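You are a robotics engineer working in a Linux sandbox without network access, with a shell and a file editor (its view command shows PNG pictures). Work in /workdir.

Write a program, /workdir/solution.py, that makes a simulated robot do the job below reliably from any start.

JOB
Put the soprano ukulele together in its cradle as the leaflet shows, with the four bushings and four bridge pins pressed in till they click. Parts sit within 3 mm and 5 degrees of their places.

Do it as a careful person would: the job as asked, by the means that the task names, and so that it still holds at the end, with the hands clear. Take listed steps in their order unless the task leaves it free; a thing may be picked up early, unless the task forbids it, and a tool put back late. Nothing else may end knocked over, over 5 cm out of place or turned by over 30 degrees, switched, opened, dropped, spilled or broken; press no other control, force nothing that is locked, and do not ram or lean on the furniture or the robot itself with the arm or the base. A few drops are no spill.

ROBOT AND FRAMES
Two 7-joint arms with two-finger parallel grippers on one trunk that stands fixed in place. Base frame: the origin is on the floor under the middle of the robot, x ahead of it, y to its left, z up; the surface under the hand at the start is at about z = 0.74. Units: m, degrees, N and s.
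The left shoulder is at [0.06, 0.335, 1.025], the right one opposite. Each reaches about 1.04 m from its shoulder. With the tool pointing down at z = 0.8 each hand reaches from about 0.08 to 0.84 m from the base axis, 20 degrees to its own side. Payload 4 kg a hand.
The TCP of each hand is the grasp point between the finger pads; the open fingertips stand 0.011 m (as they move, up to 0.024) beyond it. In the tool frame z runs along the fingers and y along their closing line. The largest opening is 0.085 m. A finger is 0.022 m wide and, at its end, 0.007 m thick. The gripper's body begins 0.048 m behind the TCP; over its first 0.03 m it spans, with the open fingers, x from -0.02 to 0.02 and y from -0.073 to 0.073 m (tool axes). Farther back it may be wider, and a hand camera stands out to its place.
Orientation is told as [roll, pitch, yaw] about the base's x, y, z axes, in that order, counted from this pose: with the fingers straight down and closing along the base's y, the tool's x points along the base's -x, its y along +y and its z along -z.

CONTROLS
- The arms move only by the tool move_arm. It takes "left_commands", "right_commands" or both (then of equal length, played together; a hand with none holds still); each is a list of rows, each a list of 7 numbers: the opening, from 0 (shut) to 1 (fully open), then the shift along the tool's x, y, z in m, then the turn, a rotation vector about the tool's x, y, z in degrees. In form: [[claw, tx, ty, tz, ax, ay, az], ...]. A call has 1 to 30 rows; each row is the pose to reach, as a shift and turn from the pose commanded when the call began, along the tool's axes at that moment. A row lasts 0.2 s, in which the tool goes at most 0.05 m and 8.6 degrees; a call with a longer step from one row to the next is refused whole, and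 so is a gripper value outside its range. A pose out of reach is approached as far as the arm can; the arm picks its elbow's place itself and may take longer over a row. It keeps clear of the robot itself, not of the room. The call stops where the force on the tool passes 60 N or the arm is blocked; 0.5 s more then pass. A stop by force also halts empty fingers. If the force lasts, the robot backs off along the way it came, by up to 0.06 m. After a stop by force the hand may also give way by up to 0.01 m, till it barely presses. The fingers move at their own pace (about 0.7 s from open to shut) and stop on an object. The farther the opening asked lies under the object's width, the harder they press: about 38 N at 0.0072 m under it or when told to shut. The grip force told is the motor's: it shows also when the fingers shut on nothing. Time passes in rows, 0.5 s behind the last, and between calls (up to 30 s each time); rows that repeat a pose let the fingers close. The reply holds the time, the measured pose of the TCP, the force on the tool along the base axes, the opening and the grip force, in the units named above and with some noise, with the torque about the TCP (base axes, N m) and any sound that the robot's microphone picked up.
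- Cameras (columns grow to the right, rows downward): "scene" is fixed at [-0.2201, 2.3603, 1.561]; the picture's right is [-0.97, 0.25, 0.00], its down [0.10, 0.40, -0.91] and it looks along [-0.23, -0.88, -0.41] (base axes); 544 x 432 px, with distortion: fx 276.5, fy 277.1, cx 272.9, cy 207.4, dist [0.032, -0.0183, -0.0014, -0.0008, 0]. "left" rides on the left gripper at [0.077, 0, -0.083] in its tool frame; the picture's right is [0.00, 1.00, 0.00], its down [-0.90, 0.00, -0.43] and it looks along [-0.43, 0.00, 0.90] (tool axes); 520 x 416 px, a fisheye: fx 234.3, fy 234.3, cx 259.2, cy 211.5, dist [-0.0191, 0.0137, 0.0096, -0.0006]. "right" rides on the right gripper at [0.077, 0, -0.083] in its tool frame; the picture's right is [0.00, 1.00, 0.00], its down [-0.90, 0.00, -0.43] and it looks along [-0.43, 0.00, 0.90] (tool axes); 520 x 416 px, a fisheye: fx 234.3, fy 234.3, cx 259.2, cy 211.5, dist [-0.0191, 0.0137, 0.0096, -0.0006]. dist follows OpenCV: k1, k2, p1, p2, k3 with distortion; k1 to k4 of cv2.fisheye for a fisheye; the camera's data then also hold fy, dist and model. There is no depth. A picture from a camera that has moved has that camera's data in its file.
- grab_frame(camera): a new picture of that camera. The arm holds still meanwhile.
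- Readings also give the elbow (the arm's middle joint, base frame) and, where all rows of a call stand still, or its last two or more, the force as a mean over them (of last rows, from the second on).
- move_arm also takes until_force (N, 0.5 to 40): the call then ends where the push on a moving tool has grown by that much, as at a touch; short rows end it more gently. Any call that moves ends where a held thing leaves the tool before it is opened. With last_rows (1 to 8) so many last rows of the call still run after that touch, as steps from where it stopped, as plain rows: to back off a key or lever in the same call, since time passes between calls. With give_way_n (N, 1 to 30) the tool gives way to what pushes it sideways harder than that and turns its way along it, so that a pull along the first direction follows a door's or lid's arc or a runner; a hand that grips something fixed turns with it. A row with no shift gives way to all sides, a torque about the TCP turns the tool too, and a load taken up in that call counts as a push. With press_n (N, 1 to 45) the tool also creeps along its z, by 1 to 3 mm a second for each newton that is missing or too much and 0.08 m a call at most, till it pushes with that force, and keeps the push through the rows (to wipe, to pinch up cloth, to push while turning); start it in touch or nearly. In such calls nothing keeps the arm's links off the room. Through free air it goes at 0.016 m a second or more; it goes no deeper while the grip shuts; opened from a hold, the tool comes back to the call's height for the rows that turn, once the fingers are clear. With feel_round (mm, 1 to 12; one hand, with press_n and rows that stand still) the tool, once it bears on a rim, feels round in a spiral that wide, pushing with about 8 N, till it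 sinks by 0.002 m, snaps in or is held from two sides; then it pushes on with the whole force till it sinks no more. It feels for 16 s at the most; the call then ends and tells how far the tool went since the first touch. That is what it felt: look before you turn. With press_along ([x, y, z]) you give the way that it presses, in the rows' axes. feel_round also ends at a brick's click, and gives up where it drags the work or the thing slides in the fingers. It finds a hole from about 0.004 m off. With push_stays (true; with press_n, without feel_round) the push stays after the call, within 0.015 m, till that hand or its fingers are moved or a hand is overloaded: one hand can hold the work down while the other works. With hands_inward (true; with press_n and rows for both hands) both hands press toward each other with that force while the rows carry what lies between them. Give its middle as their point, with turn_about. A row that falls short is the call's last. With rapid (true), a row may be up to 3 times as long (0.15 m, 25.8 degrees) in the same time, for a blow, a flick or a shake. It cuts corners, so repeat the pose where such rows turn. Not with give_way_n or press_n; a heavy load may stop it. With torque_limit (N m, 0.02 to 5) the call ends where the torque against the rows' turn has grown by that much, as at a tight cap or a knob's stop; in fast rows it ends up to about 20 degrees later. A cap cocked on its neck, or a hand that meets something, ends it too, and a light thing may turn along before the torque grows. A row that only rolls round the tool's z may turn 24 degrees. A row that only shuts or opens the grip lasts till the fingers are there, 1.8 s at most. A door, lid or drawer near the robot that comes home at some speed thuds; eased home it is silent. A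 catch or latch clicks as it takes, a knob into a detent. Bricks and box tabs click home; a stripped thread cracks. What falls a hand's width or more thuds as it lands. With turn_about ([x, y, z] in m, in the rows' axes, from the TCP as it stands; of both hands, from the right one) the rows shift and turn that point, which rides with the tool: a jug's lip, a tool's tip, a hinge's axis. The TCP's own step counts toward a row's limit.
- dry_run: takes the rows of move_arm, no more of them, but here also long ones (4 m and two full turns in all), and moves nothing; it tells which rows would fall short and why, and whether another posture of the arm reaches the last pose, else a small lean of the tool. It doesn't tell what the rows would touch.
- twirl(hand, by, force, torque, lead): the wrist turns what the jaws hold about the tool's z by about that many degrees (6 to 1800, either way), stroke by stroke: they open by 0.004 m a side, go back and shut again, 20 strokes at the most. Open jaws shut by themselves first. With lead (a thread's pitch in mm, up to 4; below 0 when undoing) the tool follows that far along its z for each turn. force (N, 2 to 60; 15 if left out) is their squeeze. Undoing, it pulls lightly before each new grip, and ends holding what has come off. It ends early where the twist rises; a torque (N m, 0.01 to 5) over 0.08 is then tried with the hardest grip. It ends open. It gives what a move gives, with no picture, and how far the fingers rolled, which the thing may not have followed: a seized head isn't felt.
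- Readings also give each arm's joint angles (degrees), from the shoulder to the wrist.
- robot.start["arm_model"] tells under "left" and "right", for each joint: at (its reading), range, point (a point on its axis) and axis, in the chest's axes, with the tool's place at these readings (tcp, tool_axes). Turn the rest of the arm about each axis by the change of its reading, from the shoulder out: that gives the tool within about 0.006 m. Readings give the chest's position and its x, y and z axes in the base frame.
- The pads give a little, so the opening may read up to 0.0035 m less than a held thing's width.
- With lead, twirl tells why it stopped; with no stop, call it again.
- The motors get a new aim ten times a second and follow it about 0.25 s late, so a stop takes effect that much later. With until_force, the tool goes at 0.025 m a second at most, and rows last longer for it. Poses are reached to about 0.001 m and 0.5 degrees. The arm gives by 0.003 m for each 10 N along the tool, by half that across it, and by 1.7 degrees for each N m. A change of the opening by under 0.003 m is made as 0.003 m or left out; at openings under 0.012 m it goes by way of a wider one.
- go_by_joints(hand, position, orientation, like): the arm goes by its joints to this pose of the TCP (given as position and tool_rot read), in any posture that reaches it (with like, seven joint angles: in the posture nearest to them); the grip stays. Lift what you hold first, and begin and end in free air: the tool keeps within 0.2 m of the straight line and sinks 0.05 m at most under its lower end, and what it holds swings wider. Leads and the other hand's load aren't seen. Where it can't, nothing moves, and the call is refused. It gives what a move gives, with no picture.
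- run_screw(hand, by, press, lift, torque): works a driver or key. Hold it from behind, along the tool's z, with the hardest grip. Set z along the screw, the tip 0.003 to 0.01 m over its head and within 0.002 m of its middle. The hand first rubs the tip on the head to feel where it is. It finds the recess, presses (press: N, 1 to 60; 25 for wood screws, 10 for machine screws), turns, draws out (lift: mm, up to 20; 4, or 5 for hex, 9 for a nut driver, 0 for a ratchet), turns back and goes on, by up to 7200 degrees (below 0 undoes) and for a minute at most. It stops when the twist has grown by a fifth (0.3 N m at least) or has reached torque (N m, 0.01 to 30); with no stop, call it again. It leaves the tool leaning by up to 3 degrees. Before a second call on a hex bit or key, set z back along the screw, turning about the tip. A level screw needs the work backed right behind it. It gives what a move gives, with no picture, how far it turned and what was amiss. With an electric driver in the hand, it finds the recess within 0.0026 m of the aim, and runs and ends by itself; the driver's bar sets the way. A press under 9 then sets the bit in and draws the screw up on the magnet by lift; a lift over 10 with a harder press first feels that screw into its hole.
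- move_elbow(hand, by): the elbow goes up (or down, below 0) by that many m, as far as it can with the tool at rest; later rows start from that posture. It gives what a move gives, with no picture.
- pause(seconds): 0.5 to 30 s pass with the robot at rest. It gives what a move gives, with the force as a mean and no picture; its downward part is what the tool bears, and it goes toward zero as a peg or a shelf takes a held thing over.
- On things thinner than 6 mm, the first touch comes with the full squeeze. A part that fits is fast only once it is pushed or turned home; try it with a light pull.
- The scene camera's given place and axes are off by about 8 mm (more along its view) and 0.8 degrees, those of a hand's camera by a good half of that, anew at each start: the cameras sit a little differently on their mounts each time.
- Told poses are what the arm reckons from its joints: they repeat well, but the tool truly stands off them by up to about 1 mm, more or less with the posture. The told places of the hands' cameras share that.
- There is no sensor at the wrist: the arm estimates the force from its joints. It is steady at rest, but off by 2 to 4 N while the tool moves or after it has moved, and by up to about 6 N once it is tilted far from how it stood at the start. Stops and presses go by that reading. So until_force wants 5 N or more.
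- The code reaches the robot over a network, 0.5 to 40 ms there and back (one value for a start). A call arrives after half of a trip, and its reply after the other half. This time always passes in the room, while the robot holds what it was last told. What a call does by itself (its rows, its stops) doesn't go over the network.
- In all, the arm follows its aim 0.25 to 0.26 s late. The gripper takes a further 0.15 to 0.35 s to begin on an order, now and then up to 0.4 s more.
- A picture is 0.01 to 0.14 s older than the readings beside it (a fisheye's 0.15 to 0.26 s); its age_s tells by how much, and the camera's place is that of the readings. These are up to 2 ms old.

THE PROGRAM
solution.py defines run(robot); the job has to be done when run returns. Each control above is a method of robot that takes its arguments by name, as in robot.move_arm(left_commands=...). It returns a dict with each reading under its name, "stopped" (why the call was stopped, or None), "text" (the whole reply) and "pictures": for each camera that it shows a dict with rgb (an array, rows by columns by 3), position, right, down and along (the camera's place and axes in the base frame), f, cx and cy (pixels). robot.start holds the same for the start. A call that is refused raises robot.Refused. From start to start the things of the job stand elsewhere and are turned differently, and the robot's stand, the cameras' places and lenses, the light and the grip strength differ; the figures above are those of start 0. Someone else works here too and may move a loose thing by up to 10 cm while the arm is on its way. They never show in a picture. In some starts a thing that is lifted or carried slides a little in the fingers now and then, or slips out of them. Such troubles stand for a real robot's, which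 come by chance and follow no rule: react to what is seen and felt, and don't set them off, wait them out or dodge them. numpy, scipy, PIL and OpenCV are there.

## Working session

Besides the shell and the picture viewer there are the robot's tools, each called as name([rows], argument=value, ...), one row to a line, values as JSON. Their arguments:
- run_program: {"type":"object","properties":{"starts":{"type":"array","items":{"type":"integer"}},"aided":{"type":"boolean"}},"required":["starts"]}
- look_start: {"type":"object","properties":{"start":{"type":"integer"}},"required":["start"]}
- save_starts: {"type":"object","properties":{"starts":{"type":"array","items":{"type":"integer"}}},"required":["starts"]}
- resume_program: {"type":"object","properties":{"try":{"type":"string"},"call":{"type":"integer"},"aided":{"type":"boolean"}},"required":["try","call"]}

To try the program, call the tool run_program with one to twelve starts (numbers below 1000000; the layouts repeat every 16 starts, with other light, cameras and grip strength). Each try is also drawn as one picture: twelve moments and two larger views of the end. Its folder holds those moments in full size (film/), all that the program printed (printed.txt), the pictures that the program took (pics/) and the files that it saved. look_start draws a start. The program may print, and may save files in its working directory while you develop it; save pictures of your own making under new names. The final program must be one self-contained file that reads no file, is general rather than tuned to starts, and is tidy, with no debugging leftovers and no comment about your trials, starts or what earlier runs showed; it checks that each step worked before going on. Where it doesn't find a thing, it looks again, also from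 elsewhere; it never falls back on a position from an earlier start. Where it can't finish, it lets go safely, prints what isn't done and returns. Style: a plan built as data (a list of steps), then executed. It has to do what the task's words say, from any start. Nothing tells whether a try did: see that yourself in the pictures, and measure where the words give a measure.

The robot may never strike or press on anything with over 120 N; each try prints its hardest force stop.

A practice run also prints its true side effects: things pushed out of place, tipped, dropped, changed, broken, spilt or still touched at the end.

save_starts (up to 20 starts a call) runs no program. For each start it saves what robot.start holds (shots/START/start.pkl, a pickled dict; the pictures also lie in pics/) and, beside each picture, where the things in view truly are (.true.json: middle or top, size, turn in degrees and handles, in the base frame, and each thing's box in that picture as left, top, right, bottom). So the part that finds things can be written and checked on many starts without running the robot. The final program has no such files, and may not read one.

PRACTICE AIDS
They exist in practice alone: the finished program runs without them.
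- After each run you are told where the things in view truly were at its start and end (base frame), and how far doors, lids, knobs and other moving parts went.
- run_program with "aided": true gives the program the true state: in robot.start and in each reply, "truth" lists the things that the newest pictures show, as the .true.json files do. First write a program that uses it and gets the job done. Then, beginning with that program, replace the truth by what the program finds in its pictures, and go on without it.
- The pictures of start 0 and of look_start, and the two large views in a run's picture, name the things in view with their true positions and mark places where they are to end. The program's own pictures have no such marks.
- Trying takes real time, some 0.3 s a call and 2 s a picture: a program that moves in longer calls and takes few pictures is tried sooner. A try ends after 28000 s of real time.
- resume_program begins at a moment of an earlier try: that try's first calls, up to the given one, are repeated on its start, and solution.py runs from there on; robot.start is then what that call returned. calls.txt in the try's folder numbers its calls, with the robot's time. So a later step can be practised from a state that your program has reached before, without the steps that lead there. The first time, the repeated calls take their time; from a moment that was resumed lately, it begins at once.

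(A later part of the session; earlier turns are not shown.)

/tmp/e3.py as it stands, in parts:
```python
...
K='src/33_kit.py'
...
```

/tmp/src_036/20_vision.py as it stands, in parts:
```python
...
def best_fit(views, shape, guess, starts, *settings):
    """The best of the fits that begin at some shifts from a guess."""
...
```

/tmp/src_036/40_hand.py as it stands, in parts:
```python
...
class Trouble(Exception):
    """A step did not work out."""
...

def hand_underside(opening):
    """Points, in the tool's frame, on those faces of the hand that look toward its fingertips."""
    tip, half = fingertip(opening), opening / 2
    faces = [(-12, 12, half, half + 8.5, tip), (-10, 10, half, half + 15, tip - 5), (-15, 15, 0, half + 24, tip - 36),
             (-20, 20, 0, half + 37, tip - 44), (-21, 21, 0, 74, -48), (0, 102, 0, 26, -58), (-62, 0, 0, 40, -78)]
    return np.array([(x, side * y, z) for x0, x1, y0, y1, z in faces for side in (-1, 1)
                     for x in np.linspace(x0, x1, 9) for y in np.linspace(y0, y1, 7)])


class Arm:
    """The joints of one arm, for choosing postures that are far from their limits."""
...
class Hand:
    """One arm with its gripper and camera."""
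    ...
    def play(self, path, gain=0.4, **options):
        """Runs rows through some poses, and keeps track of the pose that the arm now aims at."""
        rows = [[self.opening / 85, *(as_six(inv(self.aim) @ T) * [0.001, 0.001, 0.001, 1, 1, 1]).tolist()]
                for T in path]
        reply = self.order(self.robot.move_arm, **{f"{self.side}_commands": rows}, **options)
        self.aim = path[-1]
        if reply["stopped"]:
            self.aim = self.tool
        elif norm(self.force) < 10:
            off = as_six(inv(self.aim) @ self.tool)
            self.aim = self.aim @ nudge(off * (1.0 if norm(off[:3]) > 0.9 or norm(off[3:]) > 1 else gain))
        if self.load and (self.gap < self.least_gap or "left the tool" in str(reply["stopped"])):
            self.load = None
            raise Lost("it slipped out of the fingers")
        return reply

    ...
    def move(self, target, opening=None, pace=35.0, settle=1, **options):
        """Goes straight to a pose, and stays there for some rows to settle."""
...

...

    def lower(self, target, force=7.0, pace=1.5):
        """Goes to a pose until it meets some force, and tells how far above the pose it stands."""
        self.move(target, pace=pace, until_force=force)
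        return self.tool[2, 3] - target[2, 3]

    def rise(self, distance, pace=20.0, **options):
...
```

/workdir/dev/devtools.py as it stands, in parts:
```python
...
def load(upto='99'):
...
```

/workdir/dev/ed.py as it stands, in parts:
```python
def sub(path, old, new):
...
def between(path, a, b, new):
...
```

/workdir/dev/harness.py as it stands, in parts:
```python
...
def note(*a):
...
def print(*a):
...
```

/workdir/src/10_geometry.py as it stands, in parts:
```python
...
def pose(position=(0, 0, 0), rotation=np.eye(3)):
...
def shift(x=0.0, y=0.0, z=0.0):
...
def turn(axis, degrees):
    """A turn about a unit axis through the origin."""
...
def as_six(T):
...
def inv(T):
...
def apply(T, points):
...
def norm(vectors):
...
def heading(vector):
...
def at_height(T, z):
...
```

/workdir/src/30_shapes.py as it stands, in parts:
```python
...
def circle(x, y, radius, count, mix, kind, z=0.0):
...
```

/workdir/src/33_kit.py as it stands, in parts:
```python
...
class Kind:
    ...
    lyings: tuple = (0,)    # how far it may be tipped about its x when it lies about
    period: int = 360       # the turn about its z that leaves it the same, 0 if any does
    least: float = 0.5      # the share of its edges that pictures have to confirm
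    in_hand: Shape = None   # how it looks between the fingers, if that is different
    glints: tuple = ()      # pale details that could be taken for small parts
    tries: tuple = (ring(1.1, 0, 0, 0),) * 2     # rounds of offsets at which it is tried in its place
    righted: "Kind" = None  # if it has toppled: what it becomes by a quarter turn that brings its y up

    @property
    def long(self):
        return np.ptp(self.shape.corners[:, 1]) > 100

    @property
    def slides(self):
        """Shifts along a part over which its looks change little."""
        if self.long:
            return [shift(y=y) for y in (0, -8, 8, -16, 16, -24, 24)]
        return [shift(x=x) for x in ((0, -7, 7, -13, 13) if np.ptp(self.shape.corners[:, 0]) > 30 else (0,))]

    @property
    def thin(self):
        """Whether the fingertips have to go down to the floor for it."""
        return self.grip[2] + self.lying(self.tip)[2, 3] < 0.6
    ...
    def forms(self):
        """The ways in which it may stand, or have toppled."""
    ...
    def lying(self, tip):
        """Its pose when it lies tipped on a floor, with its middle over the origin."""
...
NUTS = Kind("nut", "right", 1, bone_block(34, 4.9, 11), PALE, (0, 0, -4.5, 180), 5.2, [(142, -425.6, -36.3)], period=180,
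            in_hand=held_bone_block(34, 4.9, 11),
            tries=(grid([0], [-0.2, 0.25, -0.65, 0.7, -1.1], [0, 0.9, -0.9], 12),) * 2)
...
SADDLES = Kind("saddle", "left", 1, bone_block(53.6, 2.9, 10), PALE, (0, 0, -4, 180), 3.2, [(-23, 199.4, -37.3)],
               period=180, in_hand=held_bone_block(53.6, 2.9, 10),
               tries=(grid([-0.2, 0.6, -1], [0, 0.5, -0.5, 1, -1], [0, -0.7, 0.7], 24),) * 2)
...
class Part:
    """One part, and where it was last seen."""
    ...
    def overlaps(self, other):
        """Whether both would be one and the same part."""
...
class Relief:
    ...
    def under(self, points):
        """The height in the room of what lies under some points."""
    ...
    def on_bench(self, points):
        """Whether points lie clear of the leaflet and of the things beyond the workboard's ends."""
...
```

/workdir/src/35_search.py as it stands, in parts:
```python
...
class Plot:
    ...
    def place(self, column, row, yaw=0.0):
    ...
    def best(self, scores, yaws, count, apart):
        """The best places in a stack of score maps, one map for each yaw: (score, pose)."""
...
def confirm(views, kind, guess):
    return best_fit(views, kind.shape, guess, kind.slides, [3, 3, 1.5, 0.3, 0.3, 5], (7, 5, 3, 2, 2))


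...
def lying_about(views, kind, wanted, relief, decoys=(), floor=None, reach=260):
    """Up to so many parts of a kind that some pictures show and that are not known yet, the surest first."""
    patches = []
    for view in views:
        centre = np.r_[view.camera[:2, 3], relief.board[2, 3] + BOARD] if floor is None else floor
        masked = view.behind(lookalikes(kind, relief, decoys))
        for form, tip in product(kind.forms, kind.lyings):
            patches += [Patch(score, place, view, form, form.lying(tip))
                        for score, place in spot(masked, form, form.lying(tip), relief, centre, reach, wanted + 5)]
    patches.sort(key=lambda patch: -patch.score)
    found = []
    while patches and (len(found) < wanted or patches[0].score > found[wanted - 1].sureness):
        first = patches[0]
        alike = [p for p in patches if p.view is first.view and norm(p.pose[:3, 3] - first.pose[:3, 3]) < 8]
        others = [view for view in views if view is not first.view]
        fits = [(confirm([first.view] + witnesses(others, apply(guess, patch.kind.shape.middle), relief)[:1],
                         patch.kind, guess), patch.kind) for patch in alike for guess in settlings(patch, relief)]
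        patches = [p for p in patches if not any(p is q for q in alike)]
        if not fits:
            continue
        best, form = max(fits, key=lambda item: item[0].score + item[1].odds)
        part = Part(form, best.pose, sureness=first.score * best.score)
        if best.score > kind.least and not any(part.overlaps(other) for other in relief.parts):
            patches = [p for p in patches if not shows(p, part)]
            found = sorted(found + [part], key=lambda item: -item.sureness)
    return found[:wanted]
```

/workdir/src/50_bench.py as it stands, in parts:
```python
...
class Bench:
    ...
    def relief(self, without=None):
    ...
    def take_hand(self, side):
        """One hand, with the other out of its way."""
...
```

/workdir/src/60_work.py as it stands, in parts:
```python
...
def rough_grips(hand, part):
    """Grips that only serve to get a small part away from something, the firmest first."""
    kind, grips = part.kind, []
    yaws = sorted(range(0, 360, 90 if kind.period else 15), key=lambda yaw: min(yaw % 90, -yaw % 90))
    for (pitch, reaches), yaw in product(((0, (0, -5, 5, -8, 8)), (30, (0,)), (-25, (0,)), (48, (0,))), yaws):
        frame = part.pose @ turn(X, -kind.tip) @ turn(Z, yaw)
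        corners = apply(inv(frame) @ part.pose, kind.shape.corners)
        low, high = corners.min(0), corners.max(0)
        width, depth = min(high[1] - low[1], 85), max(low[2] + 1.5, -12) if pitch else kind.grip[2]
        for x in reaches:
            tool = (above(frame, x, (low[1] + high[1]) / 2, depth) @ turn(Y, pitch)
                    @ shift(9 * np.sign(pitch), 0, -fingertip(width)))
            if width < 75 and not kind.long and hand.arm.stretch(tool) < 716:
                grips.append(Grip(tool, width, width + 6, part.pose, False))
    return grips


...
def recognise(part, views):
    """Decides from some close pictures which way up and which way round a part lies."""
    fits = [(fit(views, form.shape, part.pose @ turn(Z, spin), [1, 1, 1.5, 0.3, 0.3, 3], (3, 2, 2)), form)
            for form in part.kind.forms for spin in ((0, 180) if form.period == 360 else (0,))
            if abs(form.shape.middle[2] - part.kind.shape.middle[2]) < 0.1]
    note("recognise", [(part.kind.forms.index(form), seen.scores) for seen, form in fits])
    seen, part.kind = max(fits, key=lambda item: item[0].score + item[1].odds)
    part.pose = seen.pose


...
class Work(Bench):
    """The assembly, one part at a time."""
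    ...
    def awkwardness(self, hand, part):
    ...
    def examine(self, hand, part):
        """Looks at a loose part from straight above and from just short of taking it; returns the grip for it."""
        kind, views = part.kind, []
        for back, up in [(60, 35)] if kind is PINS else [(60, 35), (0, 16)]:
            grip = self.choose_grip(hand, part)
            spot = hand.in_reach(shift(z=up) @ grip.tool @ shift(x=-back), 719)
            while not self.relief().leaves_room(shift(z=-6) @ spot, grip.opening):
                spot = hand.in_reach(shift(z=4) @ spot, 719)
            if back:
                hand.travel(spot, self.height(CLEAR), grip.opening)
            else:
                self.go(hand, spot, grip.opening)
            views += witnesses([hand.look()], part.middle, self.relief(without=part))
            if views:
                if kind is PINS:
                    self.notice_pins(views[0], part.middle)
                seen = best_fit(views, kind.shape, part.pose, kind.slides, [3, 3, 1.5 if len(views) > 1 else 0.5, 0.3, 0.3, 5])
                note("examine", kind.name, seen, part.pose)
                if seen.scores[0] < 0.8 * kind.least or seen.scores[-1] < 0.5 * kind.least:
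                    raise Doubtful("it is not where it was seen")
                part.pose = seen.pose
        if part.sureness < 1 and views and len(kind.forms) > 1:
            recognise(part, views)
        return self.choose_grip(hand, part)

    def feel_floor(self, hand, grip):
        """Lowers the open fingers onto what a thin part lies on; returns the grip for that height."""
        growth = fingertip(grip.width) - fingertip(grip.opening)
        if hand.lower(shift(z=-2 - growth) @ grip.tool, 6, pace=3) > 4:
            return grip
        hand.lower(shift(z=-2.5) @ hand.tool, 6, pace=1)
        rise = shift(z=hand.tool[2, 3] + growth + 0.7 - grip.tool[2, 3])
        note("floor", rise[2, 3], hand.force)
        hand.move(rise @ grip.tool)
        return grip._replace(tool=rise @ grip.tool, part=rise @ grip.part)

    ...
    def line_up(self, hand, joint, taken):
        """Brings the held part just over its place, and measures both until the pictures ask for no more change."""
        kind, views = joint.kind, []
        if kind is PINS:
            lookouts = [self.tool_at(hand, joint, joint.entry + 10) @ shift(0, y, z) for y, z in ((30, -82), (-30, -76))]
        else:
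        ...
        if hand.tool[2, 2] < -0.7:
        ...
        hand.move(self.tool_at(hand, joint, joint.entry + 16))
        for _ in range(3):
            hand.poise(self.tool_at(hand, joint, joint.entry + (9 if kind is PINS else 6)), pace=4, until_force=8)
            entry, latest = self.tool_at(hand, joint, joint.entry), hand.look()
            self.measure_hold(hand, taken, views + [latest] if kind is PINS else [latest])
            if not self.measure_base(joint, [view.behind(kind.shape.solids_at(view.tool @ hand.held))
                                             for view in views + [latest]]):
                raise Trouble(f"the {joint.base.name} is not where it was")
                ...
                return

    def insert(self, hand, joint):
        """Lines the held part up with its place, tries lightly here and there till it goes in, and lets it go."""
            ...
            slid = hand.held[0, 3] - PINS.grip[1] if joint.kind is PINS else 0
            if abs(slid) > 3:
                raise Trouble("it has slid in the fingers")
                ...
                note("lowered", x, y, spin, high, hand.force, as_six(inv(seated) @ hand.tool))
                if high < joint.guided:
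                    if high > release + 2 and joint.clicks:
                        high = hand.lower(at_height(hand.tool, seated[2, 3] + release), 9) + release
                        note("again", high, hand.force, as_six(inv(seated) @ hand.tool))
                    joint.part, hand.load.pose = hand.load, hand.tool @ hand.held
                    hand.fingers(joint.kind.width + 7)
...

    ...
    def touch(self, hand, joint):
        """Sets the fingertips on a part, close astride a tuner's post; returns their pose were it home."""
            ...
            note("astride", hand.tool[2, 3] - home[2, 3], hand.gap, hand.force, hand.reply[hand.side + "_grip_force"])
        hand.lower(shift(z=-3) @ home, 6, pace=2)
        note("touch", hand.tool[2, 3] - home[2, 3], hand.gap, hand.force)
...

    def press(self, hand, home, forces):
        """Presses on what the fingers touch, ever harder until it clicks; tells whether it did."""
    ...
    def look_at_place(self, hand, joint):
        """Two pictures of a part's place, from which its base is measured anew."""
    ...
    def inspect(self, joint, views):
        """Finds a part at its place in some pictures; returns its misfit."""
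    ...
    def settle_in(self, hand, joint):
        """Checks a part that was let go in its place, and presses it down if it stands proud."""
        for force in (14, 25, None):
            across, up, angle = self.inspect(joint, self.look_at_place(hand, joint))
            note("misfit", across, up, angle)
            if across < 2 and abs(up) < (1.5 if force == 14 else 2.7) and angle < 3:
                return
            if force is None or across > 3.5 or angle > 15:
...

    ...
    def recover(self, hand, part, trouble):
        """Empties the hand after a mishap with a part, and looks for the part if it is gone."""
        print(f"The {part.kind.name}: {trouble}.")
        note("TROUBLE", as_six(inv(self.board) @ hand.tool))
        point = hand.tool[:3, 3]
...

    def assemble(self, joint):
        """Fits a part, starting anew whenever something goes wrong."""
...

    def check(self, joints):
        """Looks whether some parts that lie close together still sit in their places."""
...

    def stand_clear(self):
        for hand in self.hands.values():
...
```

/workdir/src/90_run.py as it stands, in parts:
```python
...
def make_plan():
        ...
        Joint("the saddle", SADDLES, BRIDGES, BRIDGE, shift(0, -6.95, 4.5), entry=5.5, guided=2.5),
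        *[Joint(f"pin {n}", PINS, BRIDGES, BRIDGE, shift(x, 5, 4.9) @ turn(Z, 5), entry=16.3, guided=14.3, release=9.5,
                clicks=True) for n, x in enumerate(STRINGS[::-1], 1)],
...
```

```bash
cd /workdir && cat > dev/weak.py <<'E'
import glob,re,sys,numpy as np
for f in sorted(sum((glob.glob('/workdir/runs/%s*/trace.txt'%p) for p in sys.argv[1].split(',')),[])):
    L=[]
    for l in open(f):
        m=re.match(r'\s*(\d+)\s+([\d.]+) (\w+) (\w) rows (\d+) open ([\d.]+).*gap ([\d.]+) grip (\d+) F \[(.*?)\]',l)
        if m: L.append((int(m[1]),float(m[2]),m[4],float(m[6]),float(m[7]),int(m[8]),float(m[9].split()[2])))
    out=[]
    for side in 'lr':
        H=[x for x in L if x[2]==side and x[3]==0 and x[4]>1.5]
        if not H: continue
        typ=np.median([x[5] for x in H]); out.append('%s typ %d'%(side,typ)); prev=None
        for x in H:
            if x[5]<0.65*typ:
                if prev is None or x[0]>prev+3:
                    i=L.index(x); out.append('[#%d gap %.1f grip %d dt %.1f Fz %.0f]'%(x[0],x[4],x[5],x[1]-L[i-1][1],x[6]))
                prev=x[0]
    print(f.split('/')[-2],' '.join(out))
E
python3 dev/weak.py 029,032,036,037,038
```

```text
029_start0 l typ 38 r typ 37
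029_start1 l typ 31 r typ 30
029_start2 l typ 36 r typ 36
029_start3 l typ 42 r typ 43
032_start10 l typ 34 r typ 39
032_start11 l typ 36 r typ 36
032_start4 l typ 43 r typ 44
032_start5 
032_start6 l typ 39 r typ 40
032_start7 l typ 35 r typ 34
032_start8 l typ 42 [#501 gap 6.8 grip 25 dt 1.6 Fz 5] r typ 43
032_start9 l typ 36 r typ 36
036_start0 l typ 33 r typ 38
036_start12 l typ 38 r typ 38
036_start13 l typ 40 r typ 40
036_start14 l typ 32 [#708 gap 7.3 grip 19 dt 1.7 Fz 8] r typ 33
036_start15 l typ 28 [#448 gap 7.3 grip 12 dt 5.7 Fz 7] r typ 29
036_start5 l typ 42 [#572 gap 3.2 grip 2 dt 1.0 Fz 2] r typ 43 [#264 gap 12.3 grip 7 dt 1.3 Fz -0]
036_start8 l typ 42 r typ 43
036_start9 l typ 31 r typ 36
037_start15 l typ 29 [#903 gap 27.5 grip 2 dt 2.0 Fz -0] r typ 28 [#125 gap 70.0 grip 0 dt -1576.6 Fz -1]
038_start15 l typ 29 [#897 gap 6.7 grip 8 dt 5.7 Fz 8] r typ 29 [#125 gap 70.0 grip 0 dt -1812.1 Fz -1]
```

```bash
cd /workdir && cat dev/devtools.py | head -60; cat dev/ed.py; ls dev runs/038_start15 | head -80
```

```text
import sys, glob, pickle, numpy as np, cv2
sys.path.insert(0,'/workdir/dev')
from mont import mont
np.set_printoptions(precision=2,suppress=True,linewidth=170)
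def load(upto='99'):
    src=''.join(open(f).read() for f in sorted(glob.glob('/workdir/src/[0-9]*.py')) if f.split('/')[-1][:2]<=upto)
    import types; m=types.ModuleType('sol'); sys.modules['sol']=m; exec(compile(src,'sol','exec'),m.__dict__); return m
def overlay(m,view,items,sc=3,pad=12,box=None,gamma=0.7,size=None):
    pts=[]
    for shape,T in items:
        place=m.inv(view.camera)@T
        for e in shape.edges(m.inv(place)[:3,3]):
            if len(e.points)==0: continue
            L=m.apply(place,e.points); pts.append(view.lens(L)[view.sees(L)])
    px=np.vstack(pts) if pts else np.zeros((0,2))
    if box is None and len(px)==0: box=(0,0,519,415)
    if box is None: lo=np.maximum(px.min(0)-pad,0).astype(int); hi=np.minimum(px.max(0)+pad,[519,415]).astype(int)
    else: lo,hi=np.array(box[:2]),np.array(box[2:])
    if size: sc=size/max(hi-lo)
    im=cv2.resize((255*(view.rgb[lo[1]:hi[1],lo[0]:hi[0]]/255.)**gamma).astype(np.uint8),None,fx=sc,fy=sc,interpolation=cv2.INTER_CUBIC)
    for q in ((px-lo+0.5)*sc-0.5): cv2.circle(im,(int(round(q[0]*16)),int(round(q[1]*16))),9,(0,255,255),-1,cv2.LINE_AA,4)
    return im
class FakeHand:
    def __init__(s,m,cal=None):
        s.told_mount=m.pose((76.8,0,-83),np.array([[0,1,0],[-0.90259,0,-0.43051],[-0.43051,0,0.90259]]).T)
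        s.mount=s.told_mount@m.nudge(np.r_[cal[:3]*1000,np.degrees(cal[3:])]) if cal is not None else s.told_mount
        s.gap=85.; s.balance=np.ones(3)
def survey(m):
    S=pickle.load(open('/workdir/runs/004_start3/survey.pkl','rb')); p,c,dp=pickle.load(open('/workdir/dev/geo3.pkl','rb'))
    H={k:FakeHand(m,c[k]) for k in c}; D={}
    for s in S:
        H[s['side']].gap=s['gap']*1000; v=m.View(s['pic'],H[s['side']]); D[s['name']]=v
        if s['name'] in dp: v.told=m.pose(dp[s['name']][:3])@v.told@m.nudge(np.r_[0,0,0,np.degrees(dp[s['name']][3:]/1000)])
    return D
def shapefit(m,views,make,par,free,reaches=(4,3,2,2,2),verbose=True,sig=3):
    """make(par)->(shape,T); shape parameters by re-matching: point motion from solids' corners is approximated by nearest outline"""
    par=dict(par)
    for reach in reaches:
        shape,T=make(par); rows=[]; rs=[]; ws=[]
        alts=[make({**par,k:par[k]+0.05}) for k in free]
        for v in views:
            place=m.inv(v.camera)@T
            P,q,n,w=m.match_edges(v,shape,place,reach)
            if len(P)==0: continue
            px=v.lens(m.apply(place,P)); r=((px-q)*n).sum(1); J=[]
            for sh,T2 in alts:
                pl=m.inv(v.camera)@T2; E=sh.edges(m.inv(pl)[:3,3])
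                P2=v.lens(m.apply(pl,np.vstack([e.points for e in E])))
                k=np.linalg.norm(px[:,None]-P2[None],axis=2).argmin(1); d=((P2[k]-px)*n).sum(1)
                J.append(np.where(abs(d)<0.4,d,0)/0.05)
            rows.append(np.array(J).T); rs.append(r); ws.append(w)
        J=np.vstack(rows); r=np.concatenate(rs); w0=np.concatenate(ws); st=np.zeros(len(free))
        for wd in (0.8,0.5,0.3,0.25):
            w=3*w0/(1+((r+J@st)/(wd*reach))**2)**2; H=J.T@(w[:,None]*J)+np.eye(len(free))/sig**2
            st=-np.linalg.solve(H,J.T@(w*r))
        for k,s in zip(free,st): par[k]+=s
    sg=np.sqrt(np.diag(np.linalg.inv(H)))
    if verbose: print(' '.join('%s=%.2f(%.2f)'%(k,par[k],s) for k,s in zip(free,sg)),'n',len(r),'score %.2f'%((w0*(abs(r)<0.8)).sum()/len(r)))
    return par
class FakeRobot:
def sub(path, old, new):
    s=open(path).read(); assert s.count(old)==1, (path, old[:60], s.count(old)); open(path,'w').write(s.replace(old,new))
def between(path, a, b, new):
    s=open(path).read(); i=s.index(a); j=s.index(b,i) if b else len(s); open(path,'w').write(s[:i]+new+s[j:])
dev:
base0.py
base1.py
build.sh
cal3.pkl
cal3b.pkl
crop.py
d3.py
devtools.py
e.py
e1.py
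e10.py
e11.py
e12.py
e13.py
e14.py
e2.py
e3.py
e4.py
e5.py
e6.py
e7.py
e8.py
e9.py
ed.py
edge.py
geo3.pkl
go.sh
harness.py
kin.py
m_all.py
m_body.py
mont.py
pecks.py
pinmap.py
pins.pkl
pins.py
pinview.py
r.py
show.py
sift_cal.py
t.py
t2.py
t_dbg.py
t_lean.py
t_ortho.py
t_roll.py
t_search.py
t_tint.py
track.py
vis.py
weak.py

runs/038_start15:
calls.txt
film
film.png
log.pkl
notes.txt
pics
printed.txt
solution.py
state_09.pkl
state_10.pkl
state_11.pkl
state_12.pkl
state_13.pkl
state_14.pkl
state_15.pkl
state_16.pkl
state_17.pkl
state_18.pkl
state_19.pkl
state_20.pkl
trace.txt
```

```bash
cd /workdir && sed -n 60,200p dev/devtools.py; cat dev/t_search.py | head -50
```

```text
class FakeRobot:
    def __init__(s,k): s.start=pickle.load(open('/workdir/shots/%d/start.pkl'%k,'rb'))
def start_truth(k):
    import json; out={}
    for c in ('scene','left','right'):
        for t in json.load(open('/workdir/shots/%d/pics/000_%s.true.json'%(k,c)))['things']:
            if t['centre'] not in [u['centre'] for u in out.get(t['name'],[])]: out.setdefault(t['name'],[]).append(t)
    return out
def true_body(m,k):
    b=np.array(start_truth(k)['soprano ukulele body'][0]['centre'])*1000
    return m.shift(b[0],b[1]-44.4,b[2]+24.2)
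def replay(m,run):
    LOG,more=pickle.load(open(glob.glob('/workdir/runs/%s*/log.pkl'%run)[0] if isinstance(run,str) and '/' not in run else run,'rb')); V=[]
    for e in LOG:
        h=FakeHand(m); h.gap=e['gap']; h.mount=e['mount']; h.told_mount=e['told_mount']; h.balance=e['balance']; h.side=e['side']
        v=m.View(e['pic'],h); v.entry=e; V.append(v)
    return V,more
def surveyed(m,k):
    f=glob.glob('/workdir/runs/01[78]_start%d/log.pkl'%k)[0]; V,more=replay(m,f); things={}
    for v in V:
        for t in v.entry['truth'] or []:
            if t['centre'] not in [u['centre'] for u in things.get(t['name'],[])]: things.setdefault(t['name'],[]).append(t)
    return V,more,things
def ortho(m,views,frame,xr,yr,cell):
    P=m.Plot(frame,xr,yr,cell); best=np.full(P.points.shape[:2],9e9); out=np.zeros(P.points.shape)
    for v in views:
        c,s=v.colours(P.points); d=np.where(s,m.norm((P.points-v.camera[:3,3])[...,:2]),9e9); k=d<best; out[k]=c[k]; best[k]=d[k]
    return np.uint8(255*np.clip(out/255,0,1)**0.7)
import sys,time; sys.path.insert(0,'dev')
from devtools import *
m=load(); names={'neck':'ukulele neck','fretboard':'fretboard','nut':'bone nut','bushing':'tuner bushing','bridge':'bridge','saddle':'bone saddle','pin':'bridge pin'}
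nohold=sys.argv[2].split(',') if len(sys.argv)>2 else []
for k in map(int,sys.argv[1].split(',')):
    V,more,things=surveyed(m,k); B=more['body']; S=[v for v in V if v.entry.get('survey')]; parts=[]; out=[]; t=time.time()
    for kind in m.KINDS:
        if kind.name not in nohold: parts+=m.in_holders(S,kind,m.Relief(B,list(parts)))
    for kind in m.KINDS:
        n=kind.count-sum(p.kind is kind for p in parts)
        if n>0 and (not nohold or kind.name in nohold or kind.name=='neck'): parts+=m.lying_about(S,kind,n,m.Relief(B,list(parts)))
        F=[p for p in parts if p.kind is kind]; o=[]
        if nohold and kind.name not in nohold: continue
        for p in F:
            c=p.middle; d=min(m.norm(np.array(u['centre'])*1000-c) for u in things[names[kind.name]])
            o.append('%.2f'%p.score+('' if d<3 else '(%.0f)'%d if d<20 else '(!'+','.join('%.0f'%x for x in (c-B[:3,3]))+')'))
        out.append(kind.name[:3]+' '+' '.join(o)+('' if len(F)==kind.count else ' MISSING'))
    print(k,'%.0fs'%(time.time()-t),' | '.join(out),flush=True)
```

```bash
cd /workdir && cat > dev/t_room.py <<'E'
import sys,time; sys.path.insert(0,'dev')
from devtools import *
from multiprocessing import Pool
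m=load(); m.note=lambda *a:None
def state(run,n):
    d=pickle.load(open(glob.glob('runs/%s*/state_%02d.pkl'%(run,n))[0],'rb')); K={k.name:k for k in m.KINDS}
    w=m.Work.__new__(m.Work); w.board=d['board']; w.failed=[]; w.parts=[m.Part(K[n],T,f) for n,T,f in d['parts'] if n in K]; w.hands={}
    for k,hd in d['hands'].items():
        h=m.Hand.__new__(m.Hand); h.__dict__.update(hd); h.arm=m.Arm.__new__(m.Arm); h.arm.__dict__.update(hd['arm']); w.hands[k]=h
    return w
def trial(a):
    seed,name,step=a; rng=np.random.default_rng(seed); w=W; kind=[k for k in m.KINDS if k.name==name][0]; R=w.relief()
    while True:
        form=kind.forms[rng.integers(len(kind.forms))]
        x,y=rng.uniform(-130,200),(rng.uniform(60,330) if kind.side=='left' else rng.uniform(-480,-200))
        T=w.board@m.shift(x,y)@m.turn(m.Z,rng.uniform(0,360))@form.lying(form.lyings[0])
        pts=m.apply(T,form.shape.corners); u=R.under(pts)
        if np.ptp(u)<0.1 and (u[0]-w.board[2,3]<-50 or abs(u[0]-w.board[2,3])<0.1): break
    p=m.Part(form,m.shift(z=u[0]-w.board[2,3])@T)
    return x,y,m.heading(p.pose[:,0]),w.awkwardness(w.hands[kind.side],p)
if __name__=='__main__':
    run,name,step,N=sys.argv[1],sys.argv[2],int(sys.argv[3]),int(sys.argv[4])
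    W=state(run,step); W.parts=[p for p in W.parts if p.fitted or p.kind.name!=name]
    with Pool(8) as P: r=np.array(P.map(trial,[(s,name,step) for s in range(N)]))
    print(W.board[:3,3],np.bincount(r[:,3].astype(int)))
    R=W.relief(); im=np.uint8(np.clip((R.heights+70)*2.5,0,255)); im=cv2.cvtColor(im,cv2.COLOR_GRAY2BGR)
    for x,y,h,a in r: cv2.circle(im,tuple(np.int32((np.array([x,y])-R.CORNER)/R.CELL).tolist()),5,[(0,200,0),(0,220,255),(0,0,255)][int(a)],-1)
    y0,y1=(1300,2050) if r[0,1]>0 else (250,1000)
    cv2.imwrite('v/a.png',im[y0:y1,330:1100])
E
nproc; time python3 dev/t_room.py 038 pin 19 600
```

```text
2
[633.23 110.6  807.86] [278 288  34]
real	1m39.183s
user	3m7.298s
sys	0m2.266s
```

View /workdir/v/a.png

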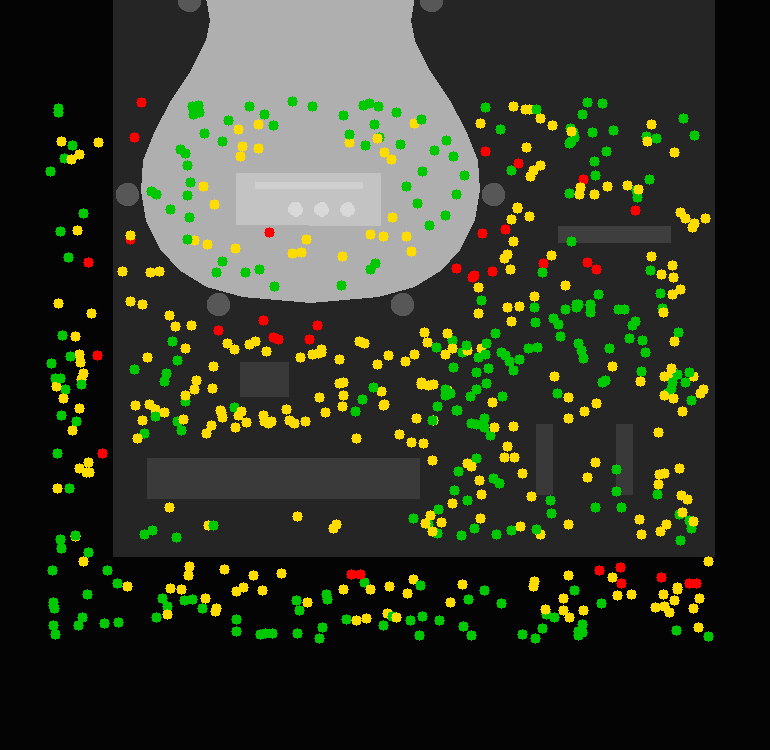

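```bash
cd /workdir && grep -h -E "step|SEARCH|BELIEF|PRINT|recognise|grip |floor|examine" runs/037*/notes.txt | awk '/step 9/,/step 10/' | cut -c1-210 | head -30;  grep -h -E "step|SEARCH|BELIEF|PRINT|recognise|grip |floor|examine" runs/038*/notes.txt | awk '/step 9/,/step 10/' | cut -c1-210 | head -50
```

```text
 125  172.7 ==== step 9 fit the nut real 0
 131  185.1 examine nut [-0.43  0.14  0.11  0.   -0.    0.3 ] [1.] #0
 134  188.1 examine nut [ 0.06 -0.    0.44  0.    0.01 -0.44] [1.   0.91] #1
 137  192.4 grip 5.30 -0.25
 139  195.6 PRINT The nut: DROPPED.
 148  208.5 SEARCH ['nut [ 120. -405.  -49.] yaw -1 sure 0.77'] truth {(121, -405, -50): (-1, 0)} #3 real 5
 151  217.3 examine nut [ 0.33 -0.07  0.07  0.   -0.    0.46] [1.] #4
 154  220.1 examine nut [ 0.    0.07 -0.54  0.    0.03 -0.35] [1.   0.86] #5
 154  220.1 recognise [(0, array([1.  , 0.86]))]
 154  220.1 BELIEF nut [ 120. -405.  -50.] yaw -1 sure 0.77 truth ((121, -405, -50), (-1, 0)) #5
 157  224.6 grip 5.30 -0.19
 159  228.2 PRINT The nut: DROPPED.
 167  240.8 SEARCH ['nut [  72. -331.  -50.] yaw -4 sure 0.58'] truth {(73, -330, -50): (-4, 180)} #7 real 5
 170  249.7 examine nut [-0.16  0.33  0.04  0.   -0.   -0.84] [1.] #8
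 173  252.9 examine nut [-0.02 -0.09  0.27  0.   -0.05 -0.15] [1.   0.88] #9
 173  252.9 recognise [(0, array([1.  , 0.88]))]
 173  252.9 BELIEF nut [  72. -330.  -49.] yaw -5 sure 0.58 truth ((73, -330, -50), (-4, 180)) #9
 176  257.3 grip 5.30 -0.74
 208  291.9 ==== step 10 fit bushing 1 real 56
 125  172.7 ==== step 9 fit the nut real 0
 132  189.9 grip 34.50 0.41
 144  213.4 floor -0.61 [-1.5  0.8  4.5]
 146  216.1 grip 34.50 -0.77
 159  236.9 SEARCH ['nut1 [ -56. -201.  -54.] yaw 90 sure 0.81'] truth {(-57, -201, -52): (83, 90)} #1 real 5
 162  240.9 examine nut [ 0.11  0.04 -0.09  0.02  0.    0.04] [1.] #2
 165  244.1 examine nut [-0.2   0.16  1.26  0.04  0.01 -0.48] [0.95 0.54] #3
 165  244.1 recognise [(1, array([1.  , 0.54]))]
 165  244.1 BELIEF nut1 [ -57. -201.  -52.] yaw 89 sure 0.81 truth ((-57, -201, -52), (83, 90)) #3
 168  248.9 floor -0.86 [-1.5  0.   5.4]
 170  251.7 grip 34.50 -0.47
 181  277.0 examine nut [ 0.2  -0.98  0.12 -0.   -0.   -0.18] [1.] #4
 184  279.8 examine nut [ 0.01 -0.05  1.72 -0.   -0.02  0.09] [1.   0.93] #5
 184  279.8 recognise [(0, array([1.  , 0.92]))]
 184  279.8 BELIEF nut [  -1. -199.   13.] yaw -90 sure 0.81 truth ((-1, -199, 10), (90, 0)) #5
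 187  284.3 grip 0.00 1.11
 187  284.3 PRINT The nut: the fingers closed on nothing.
 196  299.5 SEARCH ['nut [  -1. -199.   11.] yaw 90 sure 0.58'] truth {(-1, -199, 10): (90, 0)} #7 real 6
 200  311.1 examine nut [ 0.08  0.01  0.15  0.   -0.01 -0.54] [1.] #8
 203  313.9 examine nut [-0.04 -0.08 -0.3  -0.   -0.05  0.4 ] [1. 1.] #9
 203  313.9 recognise [(0, array([1., 1.]))]
 203  313.9 BELIEF nut [  -1. -199.   10.] yaw 90 sure 0.58 truth ((-1, -199, 10), (90, 0)) #9
 206  318.5 grip 5.30 0.54
 247  362.2 ==== step 10 fit bushing 1 real 84
```

```bash
cd /workdir && cp -r src /tmp/src_038 && cat > dev/e.py <<'E'
import sys; sys.path.insert(0,'dev')
from ed import *
W='src/60_work.py'; H='src/40_hand.py'; S='src/35_search.py'; K='src/33_kit.py'; R='src/90_run.py'
# aim stays as commanded while feeling for the floor
sub(H,'''        elif norm(self.force) < 10:
''','''        elif gain and norm(self.force) < 10:
''')
sub(H,'''        """Runs rows through some poses, and keeps track of the pose that the arm now aims at."""
''','''        """Runs rows through some poses, and keeps track of the pose that the arm now aims at.

        gain says how far to go by the readings for that; it is 0 if the tool may end up resting on something.
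        """
''')
sub(H,'''    def lower(self, target, force=7.0, pace=1.5):
        """Goes to a pose until it meets some force, and tells how far above the pose it stands."""
        self.move(target, pace=pace, until_force=force)
''','''    def lower(self, target, force=7.0, pace=1.5, **options):
        """Goes to a pose until it meets some force, and tells how far above the pose it stands."""
        self.move(target, pace=pace, until_force=force, **options)
''')
sub(H,'''def hand_underside''','''class Stuck(Trouble):
    """A part is in its place, but will not go home."""


def hand_underside''')
sub(W,'@ grip.tool, 6, pace=3) > 4','@ grip.tool, 6, pace=3, gain=0) > 4')
sub(W,'@ hand.tool, 6, pace=1)','@ hand.tool, 6, pace=1, gain=0)')
sub(W,'(0, (0, -5, 5, -8, 8)), (30, (0,)), (-25, (0,)), (48, (0,))), yaws)','(0, (0, -5, 5, -8, 8)), (30, (0,)), (-25, (0,)), (48, (0,)),\n                                          (0, (-9.5, 9.5)), (65, (0,))), yaws)')
# heights of small parts
sub(K,'''    @property
    def thin(self):''','''    @property
    def height_doubt(self):
        """How far its height may differ from that of lying flat on what is under it."""
        return 1.5 if self.long else 0.4

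    @property
    def thin(self):''')
sub(S,'[3, 3, 1.5, 0.3, 0.3, 5], (7','[3, 3, kind.height_doubt, 0.3, 0.3, 5], (7')
sub(W,'[1, 1, 1.5, 0.3, 0.3, 3]','[1, 1, 0.4, 0.3, 0.3, 3]')
sub(W,'''                seen = best_fit(views, kind.shape, part.pose, kind.slides, [3, 3, 1.5 if len(views) > 1 else 0.5, 0.3, 0.3, 5])
''','''                spread = [3, 3, kind.height_doubt if len(views) > 1 else 0.4, 0.3, 0.3, 5]
                seen = best_fit(views, kind.shape, part.pose, kind.slides, spread)
''')
sub(S,'''        if best.score > kind.least and not any(part.overlaps(other) for other in relief.parts):
''','''        if (best.score > kind.least and relief.on_bench(part.middle + 22 * X)
                and not any(part.overlaps(other) for other in relief.parts)):
''')
# insertion
sub(W,'if abs(slid) > 3:','if not -3 < slid < 2:')
sub(W,'''                if high < joint.guided:
                    if high > release + 2 and joint.clicks:
                        high = hand.lower(at_height(hand.tool, seated[2, 3] + release), 9) + release
                        note("again", high, hand.force, as_six(inv(seated) @ hand.tool))
                    joint.part''','''                if joint.clicks and release + 1.2 < high < joint.entry - 2:
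                    high = hand.lower(at_height(hand.tool, seated[2, 3] + release), 9) + release
                    note("again", high, hand.force, as_six(inv(seated) @ hand.tool))
                if high < joint.guided:
                    joint.part''')
sub(R,'guided=14.3','guided=12.3')
sub(W,'hand.lower(shift(z=-3) @ home, 6, pace=2)','hand.lower(shift(z=-4.5) @ home, 6, pace=2)')
sub(W,'''        self.look_at_place(hand, joint)
        if not self.press(hand, self.touch(hand, joint), (26, 33, 40)):
            raise Trouble("it does not click")
''','''        for _ in range(3):
            self.look_at_place(hand, joint)
            if self.press(hand, self.touch(hand, joint), (26, 33, 40)):
                return
        raise Stuck("it does not click")
''')
sub(W,'''        print(f"The {part.kind.name}: {trouble}.")
''','''        if isinstance(trouble, Stuck):
            raise trouble
        print(f"The {part.kind.name}: {trouble}.")
''')
between(W,'    def check(self','    def stand_clear','''    def sits(self, joint, views):
        """Whether some pictures show a part well within the bounds of its place."""
        try:
            across, up, angle = self.inspect(joint, views)
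        except Lost:
            return False
        note("misfit", across, up, angle)
        return np.hypot(across, up) < 2.5 and angle < 4

    def check(self, joints):
        """Looks whether some parts that lie close together still sit in their places, and mends what it can."""
        hand = self.take_hand(joints[0].kind.side)
        hand.rise(30)
        views = self.look_at_place(hand, joints[0])
        for joint in [joint for joint in joints if not self.sits(joint, views)]:
            try:
                self.settle_in(hand, joint)
            except Trouble as trouble:
                if joint.kind not in (NUTS, SADDLES):
                    raise Stuck(f"{joint.name} has left its place") from None
                self.done.remove(joint)
                joint.part.fitted = False
                self.recover(hand, joint.part, trouble)
                self.assemble(joint)

''')
E
python3 dev/e.py && grep -h -A22 "step 20" runs/036_start{0,5,12}/notes.txt | cut -c1-150 | grep -v "^--" | head -70
```

```text
 743  985.5 ==== step 20 check the bushings, the nut and the fretboard real 637
 753 1001.2 base neck [ 0.13 -0.6   0.02 -0.    0.    0.31] [0.8  0.62] #98
 753 1001.2 inspect bushing [-0.58  0.56 -0.52 -0.    0.   -0.  ] [0.42 0.84] #98
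 753 1001.2 misfit 0.81 -0.52 0.00
 753 1001.2 inspect bushing [-0.22  0.64  1.85 -0.    0.   -0.  ] [0.35 0.74] #98
 753 1001.2 misfit 0.67 1.85 0.00
 753 1001.2 inspect bushing [-0.25  0.76  0.1  -0.    0.   -0.  ] [0.53 0.59] #98
 753 1001.2 misfit 0.80 0.10 0.00
 753 1001.2 inspect bushing [-0.54  0.19  3.95 -0.    0.   -0.  ] [0.43 0.77] #98
 753 1001.2 misfit 0.57 3.95 0.00
 753 1001.2 PRINT bushing 1 has left its place
 753 1001.2 inspect nut [ 0.45  0.02  0.71  0.07 -0.31 -0.18] [0.7 1. ] #98
 753 1001.2 misfit 0.48 0.71 0.37
 753 1001.2 inspect fretboard [-0.24  0.31 -0.16 -0.25 -0.44 -0.87] [0.63 0.63] #98
 753 1001.2 misfit 1.41 -0.61 1.00
 753 1001.2 ==== step 21 check the bridge, the saddle, the pins and the neck real 645
 763 1019.7 base body [ 0.12  0.17 -0.02 -0.04 -0.01  0.01] [0.96 0.98] #100
 763 1019.7 inspect bridge [ 2.73 -0.22  0.1  -0.55 -0.68 -1.51] [0.68 0.7 ] #100
 763 1019.7 misfit 2.79 0.10 1.74
 763 1019.7 inspect saddle [ 0.39 -0.31  0.91 -0.15  0.51  0.29] [1.   0.97] #100
 763 1019.7 misfit 0.47 0.91 0.61
 763 1019.7 inspect pin [-0.26 -0.47  0.48 -0.   -0.   -0.  ] [0.55 0.58] #100
 763 1019.7 misfit 0.54 0.48 0.00
 636  904.4 ==== step 20 check the bushings, the nut and the fretboard real 615
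 646  918.7 base neck [ 0.48 -0.26  0.04  0.01  0.    0.17] [0.75 0.98] #107
 646  918.7 inspect bushing [-0.02  0.18  0.79  0.   -0.    0.  ] [0.73 0.89] #107
 646  918.7 misfit 0.18 0.79 0.00
 646  918.7 inspect bushing [-0.29  0.02  2.02  0.   -0.    0.  ] [0.34 0.79] #107
 646  918.7 misfit 0.29 2.02 0.00
 646  918.7 inspect bushing [-0.03  0.26  1.12  0.   -0.    0.  ] [0.73 0.76] #107
 646  918.7 misfit 0.26 1.12 0.00
 646  918.7 inspect bushing [-0.04  0.17  1.26  0.   -0.    0.  ] [0.68 0.69] #107
 646  918.7 misfit 0.18 1.26 0.00
 646  918.7 inspect nut [-0.09 -0.04  0.84 -0.02  0.07  0.17] [1. 1.] #107
 646  918.7 misfit 0.11 0.84 0.18
 646  918.7 inspect fretboard [ 0.29  0.04  0.05  0.22 -0.31  0.15] [0.58 0.67] #107
 646  918.7 misfit 0.06 0.45 0.41
 646  918.7 ==== step 21 check the bridge, the saddle, the pins and the neck real 622
 656  935.8 base body [ 0.06 -0.61 -0.01 -0.02  0.    0.  ] [0.79 0.94] #109
 656  935.8 inspect bridge [ 1.01 -0.21  0.22 -0.42 -0.72 -0.66] [0.72 0.72] #109
 656  935.8 misfit 1.08 0.22 1.06
 656  935.8 inspect saddle [ 0.2  -0.32  0.84 -0.23  0.79 -0.12] [1.   0.98] #109
 656  935.8 misfit 0.37 0.84 0.84
 656  935.8 inspect pin [-0.27  0.16  1.43 -0.    0.   -0.  ] [0.55 0.49] #109
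 656  935.8 misfit 0.31 1.43 0.00
 656  935.8 inspect pin [ 0.36  0.18  1.66 -0.    0.   -0.  ] [0.5  0.54] #109
 593  825.4 ==== step 20 check the bushings, the nut and the fretboard real 576
 603  839.8 base neck [ 0.19 -0.4  -0.05 -0.   -0.01  0.19] [0.58 0.96] #98
 603  839.8 inspect bushing [-0.36  0.23 -0.13  0.   -0.   -0.  ] [0.48 0.83] #98
 603  839.8 misfit 0.43 -0.13 0.00
 603  839.8 inspect bushing [-0.26  0.12  2.54  0.   -0.   -0.  ] [0.45 0.81] #98
 603  839.8 misfit 0.29 2.54 0.00
 603  839.8 inspect bushing [-0.25  0.46  1.35  0.   -0.   -0.  ] [0.48 0.68] #98
 603  839.8 misfit 0.52 1.35 0.00
 603  839.8 inspect bushing [-0.2   0.31  1.91  0.   -0.   -0.  ] [0.56 0.72] #98
 603  839.8 misfit 0.37 1.91 0.00
 603  839.8 inspect nut [-0.25  0.19  0.18  0.14  0.25  0.19] [1. 1.] #98
 603  839.8 misfit 0.34 0.18 0.34
 603  839.8 inspect fretboard [ 0.24  0.57 -0.85  0.16 -0.05  0.21] [0.63 0.65] #98
 603  839.8 misfit 0.59 -0.56 0.27
 603  839.8 ==== step 21 check the bridge, the saddle, the pins and the neck real 584
 613  857.4 base body [ 0.14  0.26 -0.03 -0.01 -0.05  0.01] [0.79 0.94] #100
 613  857.4 inspect bridge [ 2.88 -0.32 -0.22 -0.04 -0.68 -1.41] [0.74 0.71] #100
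 613  857.4 misfit 2.94 -0.22 1.56
 613  857.4 inspect saddle [-0.07 -0.38  1.23 -0.41  0.49 -0.12] [1.   0.98] #100
 613  857.4 misfit 0.43 1.23 0.65
 613  857.4 inspect pin [-0.69 -0.27  0.91  0.    0.    0.  ] [0.45 0.6 ] #100
 613  857.4 misfit 0.74 0.91 0.00
 613  857.4 inspect pin [ 0.22 -0.35  2.48  0.    0.    0.  ] [0.43 0.53] #100
```

```bash
cd /workdir && cat dev/track.py; python3 dev/track.py 036_start0 "ukulele body,bridge" 2>&1 | tail -32 | cut -c1-200
```

```text
import sys,glob,pickle,numpy as np
LOG,more=pickle.load(open(glob.glob('/workdir/runs/%s*/log.pkl'%sys.argv[1])[0],'rb'))
for name in sys.argv[2].split(','):
    last=None; out=[]
    for e in LOG:
        ts=[(np.round(np.array(t['centre'])*1000).astype(int).tolist(),t['yaw'],t['tilt']) for t in e['truth'] or [] if t['name'].endswith(name)]
        if ts and ts!=last: out.append('#%d %s'%(e['n'],' '.join('%d,%d,%d/%d/%d'%(*c,y,t) for c,y,t in ts))); last=ts
    print(name,' | '.join(out))
ukulele body #0 583,105,784/-90/0 | #68 584,105,784/-90/0 | #74 583,105,784/-90/0 | #78 584,105,784/-90/0 | #81 584,105,784/-91/0
bridge #0 720,300,765/-90/0 | #60 523,169,840/-90/0 | #61 583,169,824/-90/0 | #62 584,168,812/-90/0 | #81 586,168,812/-91/0 | #95 586,168,812/-92/0
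```

```bash
cd /workdir && for s in 0 5 8 9 12 13 14 15; do echo "== $s"; python3 dev/track.py 036_start$s "ukulele body,bridge" 2>&1 | sed -E 's/#0 [^|]*\| #[0-9]+ [^|]*\| #[0-9]+ [^|]*\|//' | cut -c1-230;  awk '/step 16/,0' runs/036_start$s/notes.txt | grep -E "inspect bridge|base bridge" | awk '{printf("%s ", $NF)} END {print ""}'; grep "inspect bridge" runs/036_start$s/notes.txt | cut -c1-100; done
```

```text
== 0
ukulele body  #78 584,105,784/-90/0 | #81 584,105,784/-91/0
bridge  #62 584,168,812/-90/0 | #81 586,168,812/-91/0 | #95 586,168,812/-92/0
#73 #75 #80 #82 #87 #89 #94 #96 #100 
 372  491.1 inspect bridge [ 0.81 -0.18  0.29  0.4  -0.6  -0.13] [0.82 0.84] #63
 763 1019.7 inspect bridge [ 2.73 -0.22  0.1  -0.55 -0.68 -1.51] [0.68 0.7 ] #100
== 5
ukulele body  #64 633,207,784/-90/0 | #100 633,206,784/-90/0
bridge  #72 634,270,825/-89/0 | #73 633,270,812/-90/0 | #91 633,269,812/-90/0 | #93 633,270,812/-90/0 | #97 633,269,812/-90/0 | #104 634,269,812/-90/0
#84 #86 #90 #92 #96 #98 #103 #105 #109 
 424  574.9 inspect bridge [ 0.35 -0.07 -0.03  0.22 -0.6  -0.04] [0.88 0.82] #74
 656  935.8 inspect bridge [ 1.01 -0.21  0.22 -0.42 -0.72 -0.66] [0.72 0.72] #109
== 8
ukulele body  #78 633,156,784/-90/0 | #81 634,156,784/-90/0 | #88 634,156,784/-91/0
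bridge  #63 633,219,812/-90/0 | #69 632,220,812/-90/0 | #75 632,219,812/-90/0 | #81 634,219,812/-90/0 | #83 634,219,812/-91/0 | #88 635,219,812/-91/0 | #95 636,219,812/-91/0
#74 #76 #80 #82 #87 #89 #94 #96 #100 
 396  526.2 inspect bridge [ 0.68  0.07  0.55 -0.36 -0.78 -0.1 ] [0.85 0.82] #64
 656  922.7 inspect bridge [ 2.83 -0.49  0.21 -0.2  -0.81 -1.38] [0.77 0.71] #100
== 9
ukulele body  #80 584,104,784/-90/0 | #86 584,105,784/-91/0 | #92 585,104,784/-91/0
bridge  #62 583,168,812/-90/0 | #68 583,168,812/-89/0 | #74 582,167,812/-90/0 | #76 583,167,812/-90/0 | #80 584,167,812/-90/0 | #86 586,167,812/-91/0
#73 #75 #79 #81 #85 #87 #91 #93 #97 
 352  456.2 inspect bridge [ 0.21  0.15 -0.22 -0.25 -0.3   0.19] [0.86 0.84] #63
 690  917.1 inspect bridge [ 3.04 -0.01  0.37 -0.33 -0.97 -1.25] [0.69 0.69] #97
== 12
ukulele body #0 583,205,784/-90/0 | #41 583,206,784/-90/0 | #81 584,206,784/-91/0
bridge  #63 583,269,812/-90/0 | #81 585,269,812/-91/0 | #88 586,269,812/-91/0 | #95 585,269,812/-91/0
#74 #76 #80 #82 #87 #89 #94 #96 #100 
 362  474.8 inspect bridge [ 0.37 -0.2  -0.23  0.12 -0.77  0.02] [0.9  0.86] #64
 613  857.4 inspect bridge [ 2.88 -0.32 -0.22 -0.04 -0.68 -1.41] [0.74 0.71] #100
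== 13
ukulele body  #61 633,56,784/-90/0 | #83 634,56,784/-91/0
bridge  #65 633,119,812/-89/0 | #71 633,119,812/-90/0 | #77 633,118,812/-90/0 | #83 635,119,812/-91/0 | #90 636,119,812/-91/0 | #97 636,118,812/-91/0 | #99 636,119,812/-92/0
#76 #78 #82 #84 #89 #91 #96 #98 #102 
 367  481.8 inspect bridge [ 0.12  0.1  -0.04  0.3  -0.46  0.61] [0.8  0.76] #66
 629  883.6 inspect bridge [ 3.1   0.2   0.35  0.16 -0.77 -2.03] [0.72 0.7 ] #102
== 14
ukulele body  #76 633,156,784/-89/0 | #91 633,156,784/-90/0
bridge  #62 632,219,812/-89/0 | #74 631,219,812/-89/0 | #76 632,219,812/-89/0 | #91 635,221,820/-93/1 | #93 637,221,820/-93/11 | #99 636,224,819/-95/26 | #101 636,224,819/-95/19 | #102 636,224,819/-95/26 | #104 633,220,816/-92/7 |
#73 #75 #79 #81 #90 #92 #97 #98 #101 #102 #103 #107 #108 #110 #115 #117 #121 
 369  475.0 inspect bridge [-0.08 -0.43  0.9  -0.26 -1.35  0.17] [0.8  0.85] #63
 824 1098.6 inspect bridge [ 0.55 -0.09  0.34  0.13 -1.36 -0.38] [0.67 0.7 ] #121
== 15
ukulele body #0 633,155,784/-90/0 | #38 633,156,784/-90/0
bridge  #62 633,219,824/-90/1 | #63 633,219,812/-90/0 | #69 633,219,812/-89/0 | #78 632,220,812/-90/0 | #80 633,220,812/-90/0 | #84 633,219,812/-90/0 | #90 633,220,812/-90/0 | #97 634,219,812/-90/0
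#77 #79 #83 #85 #89 #91 #96 #98 #102 
 352  459.1 inspect bridge [ 0.63  0.29  0.4   0.25 -0.64  0.2 ] [0.86 0.74] #64
 597  825.0 inspect bridge [ 1.16 -0.17  0.85  0.39 -0.94  0.  ] [0.72 0.72] #102
```

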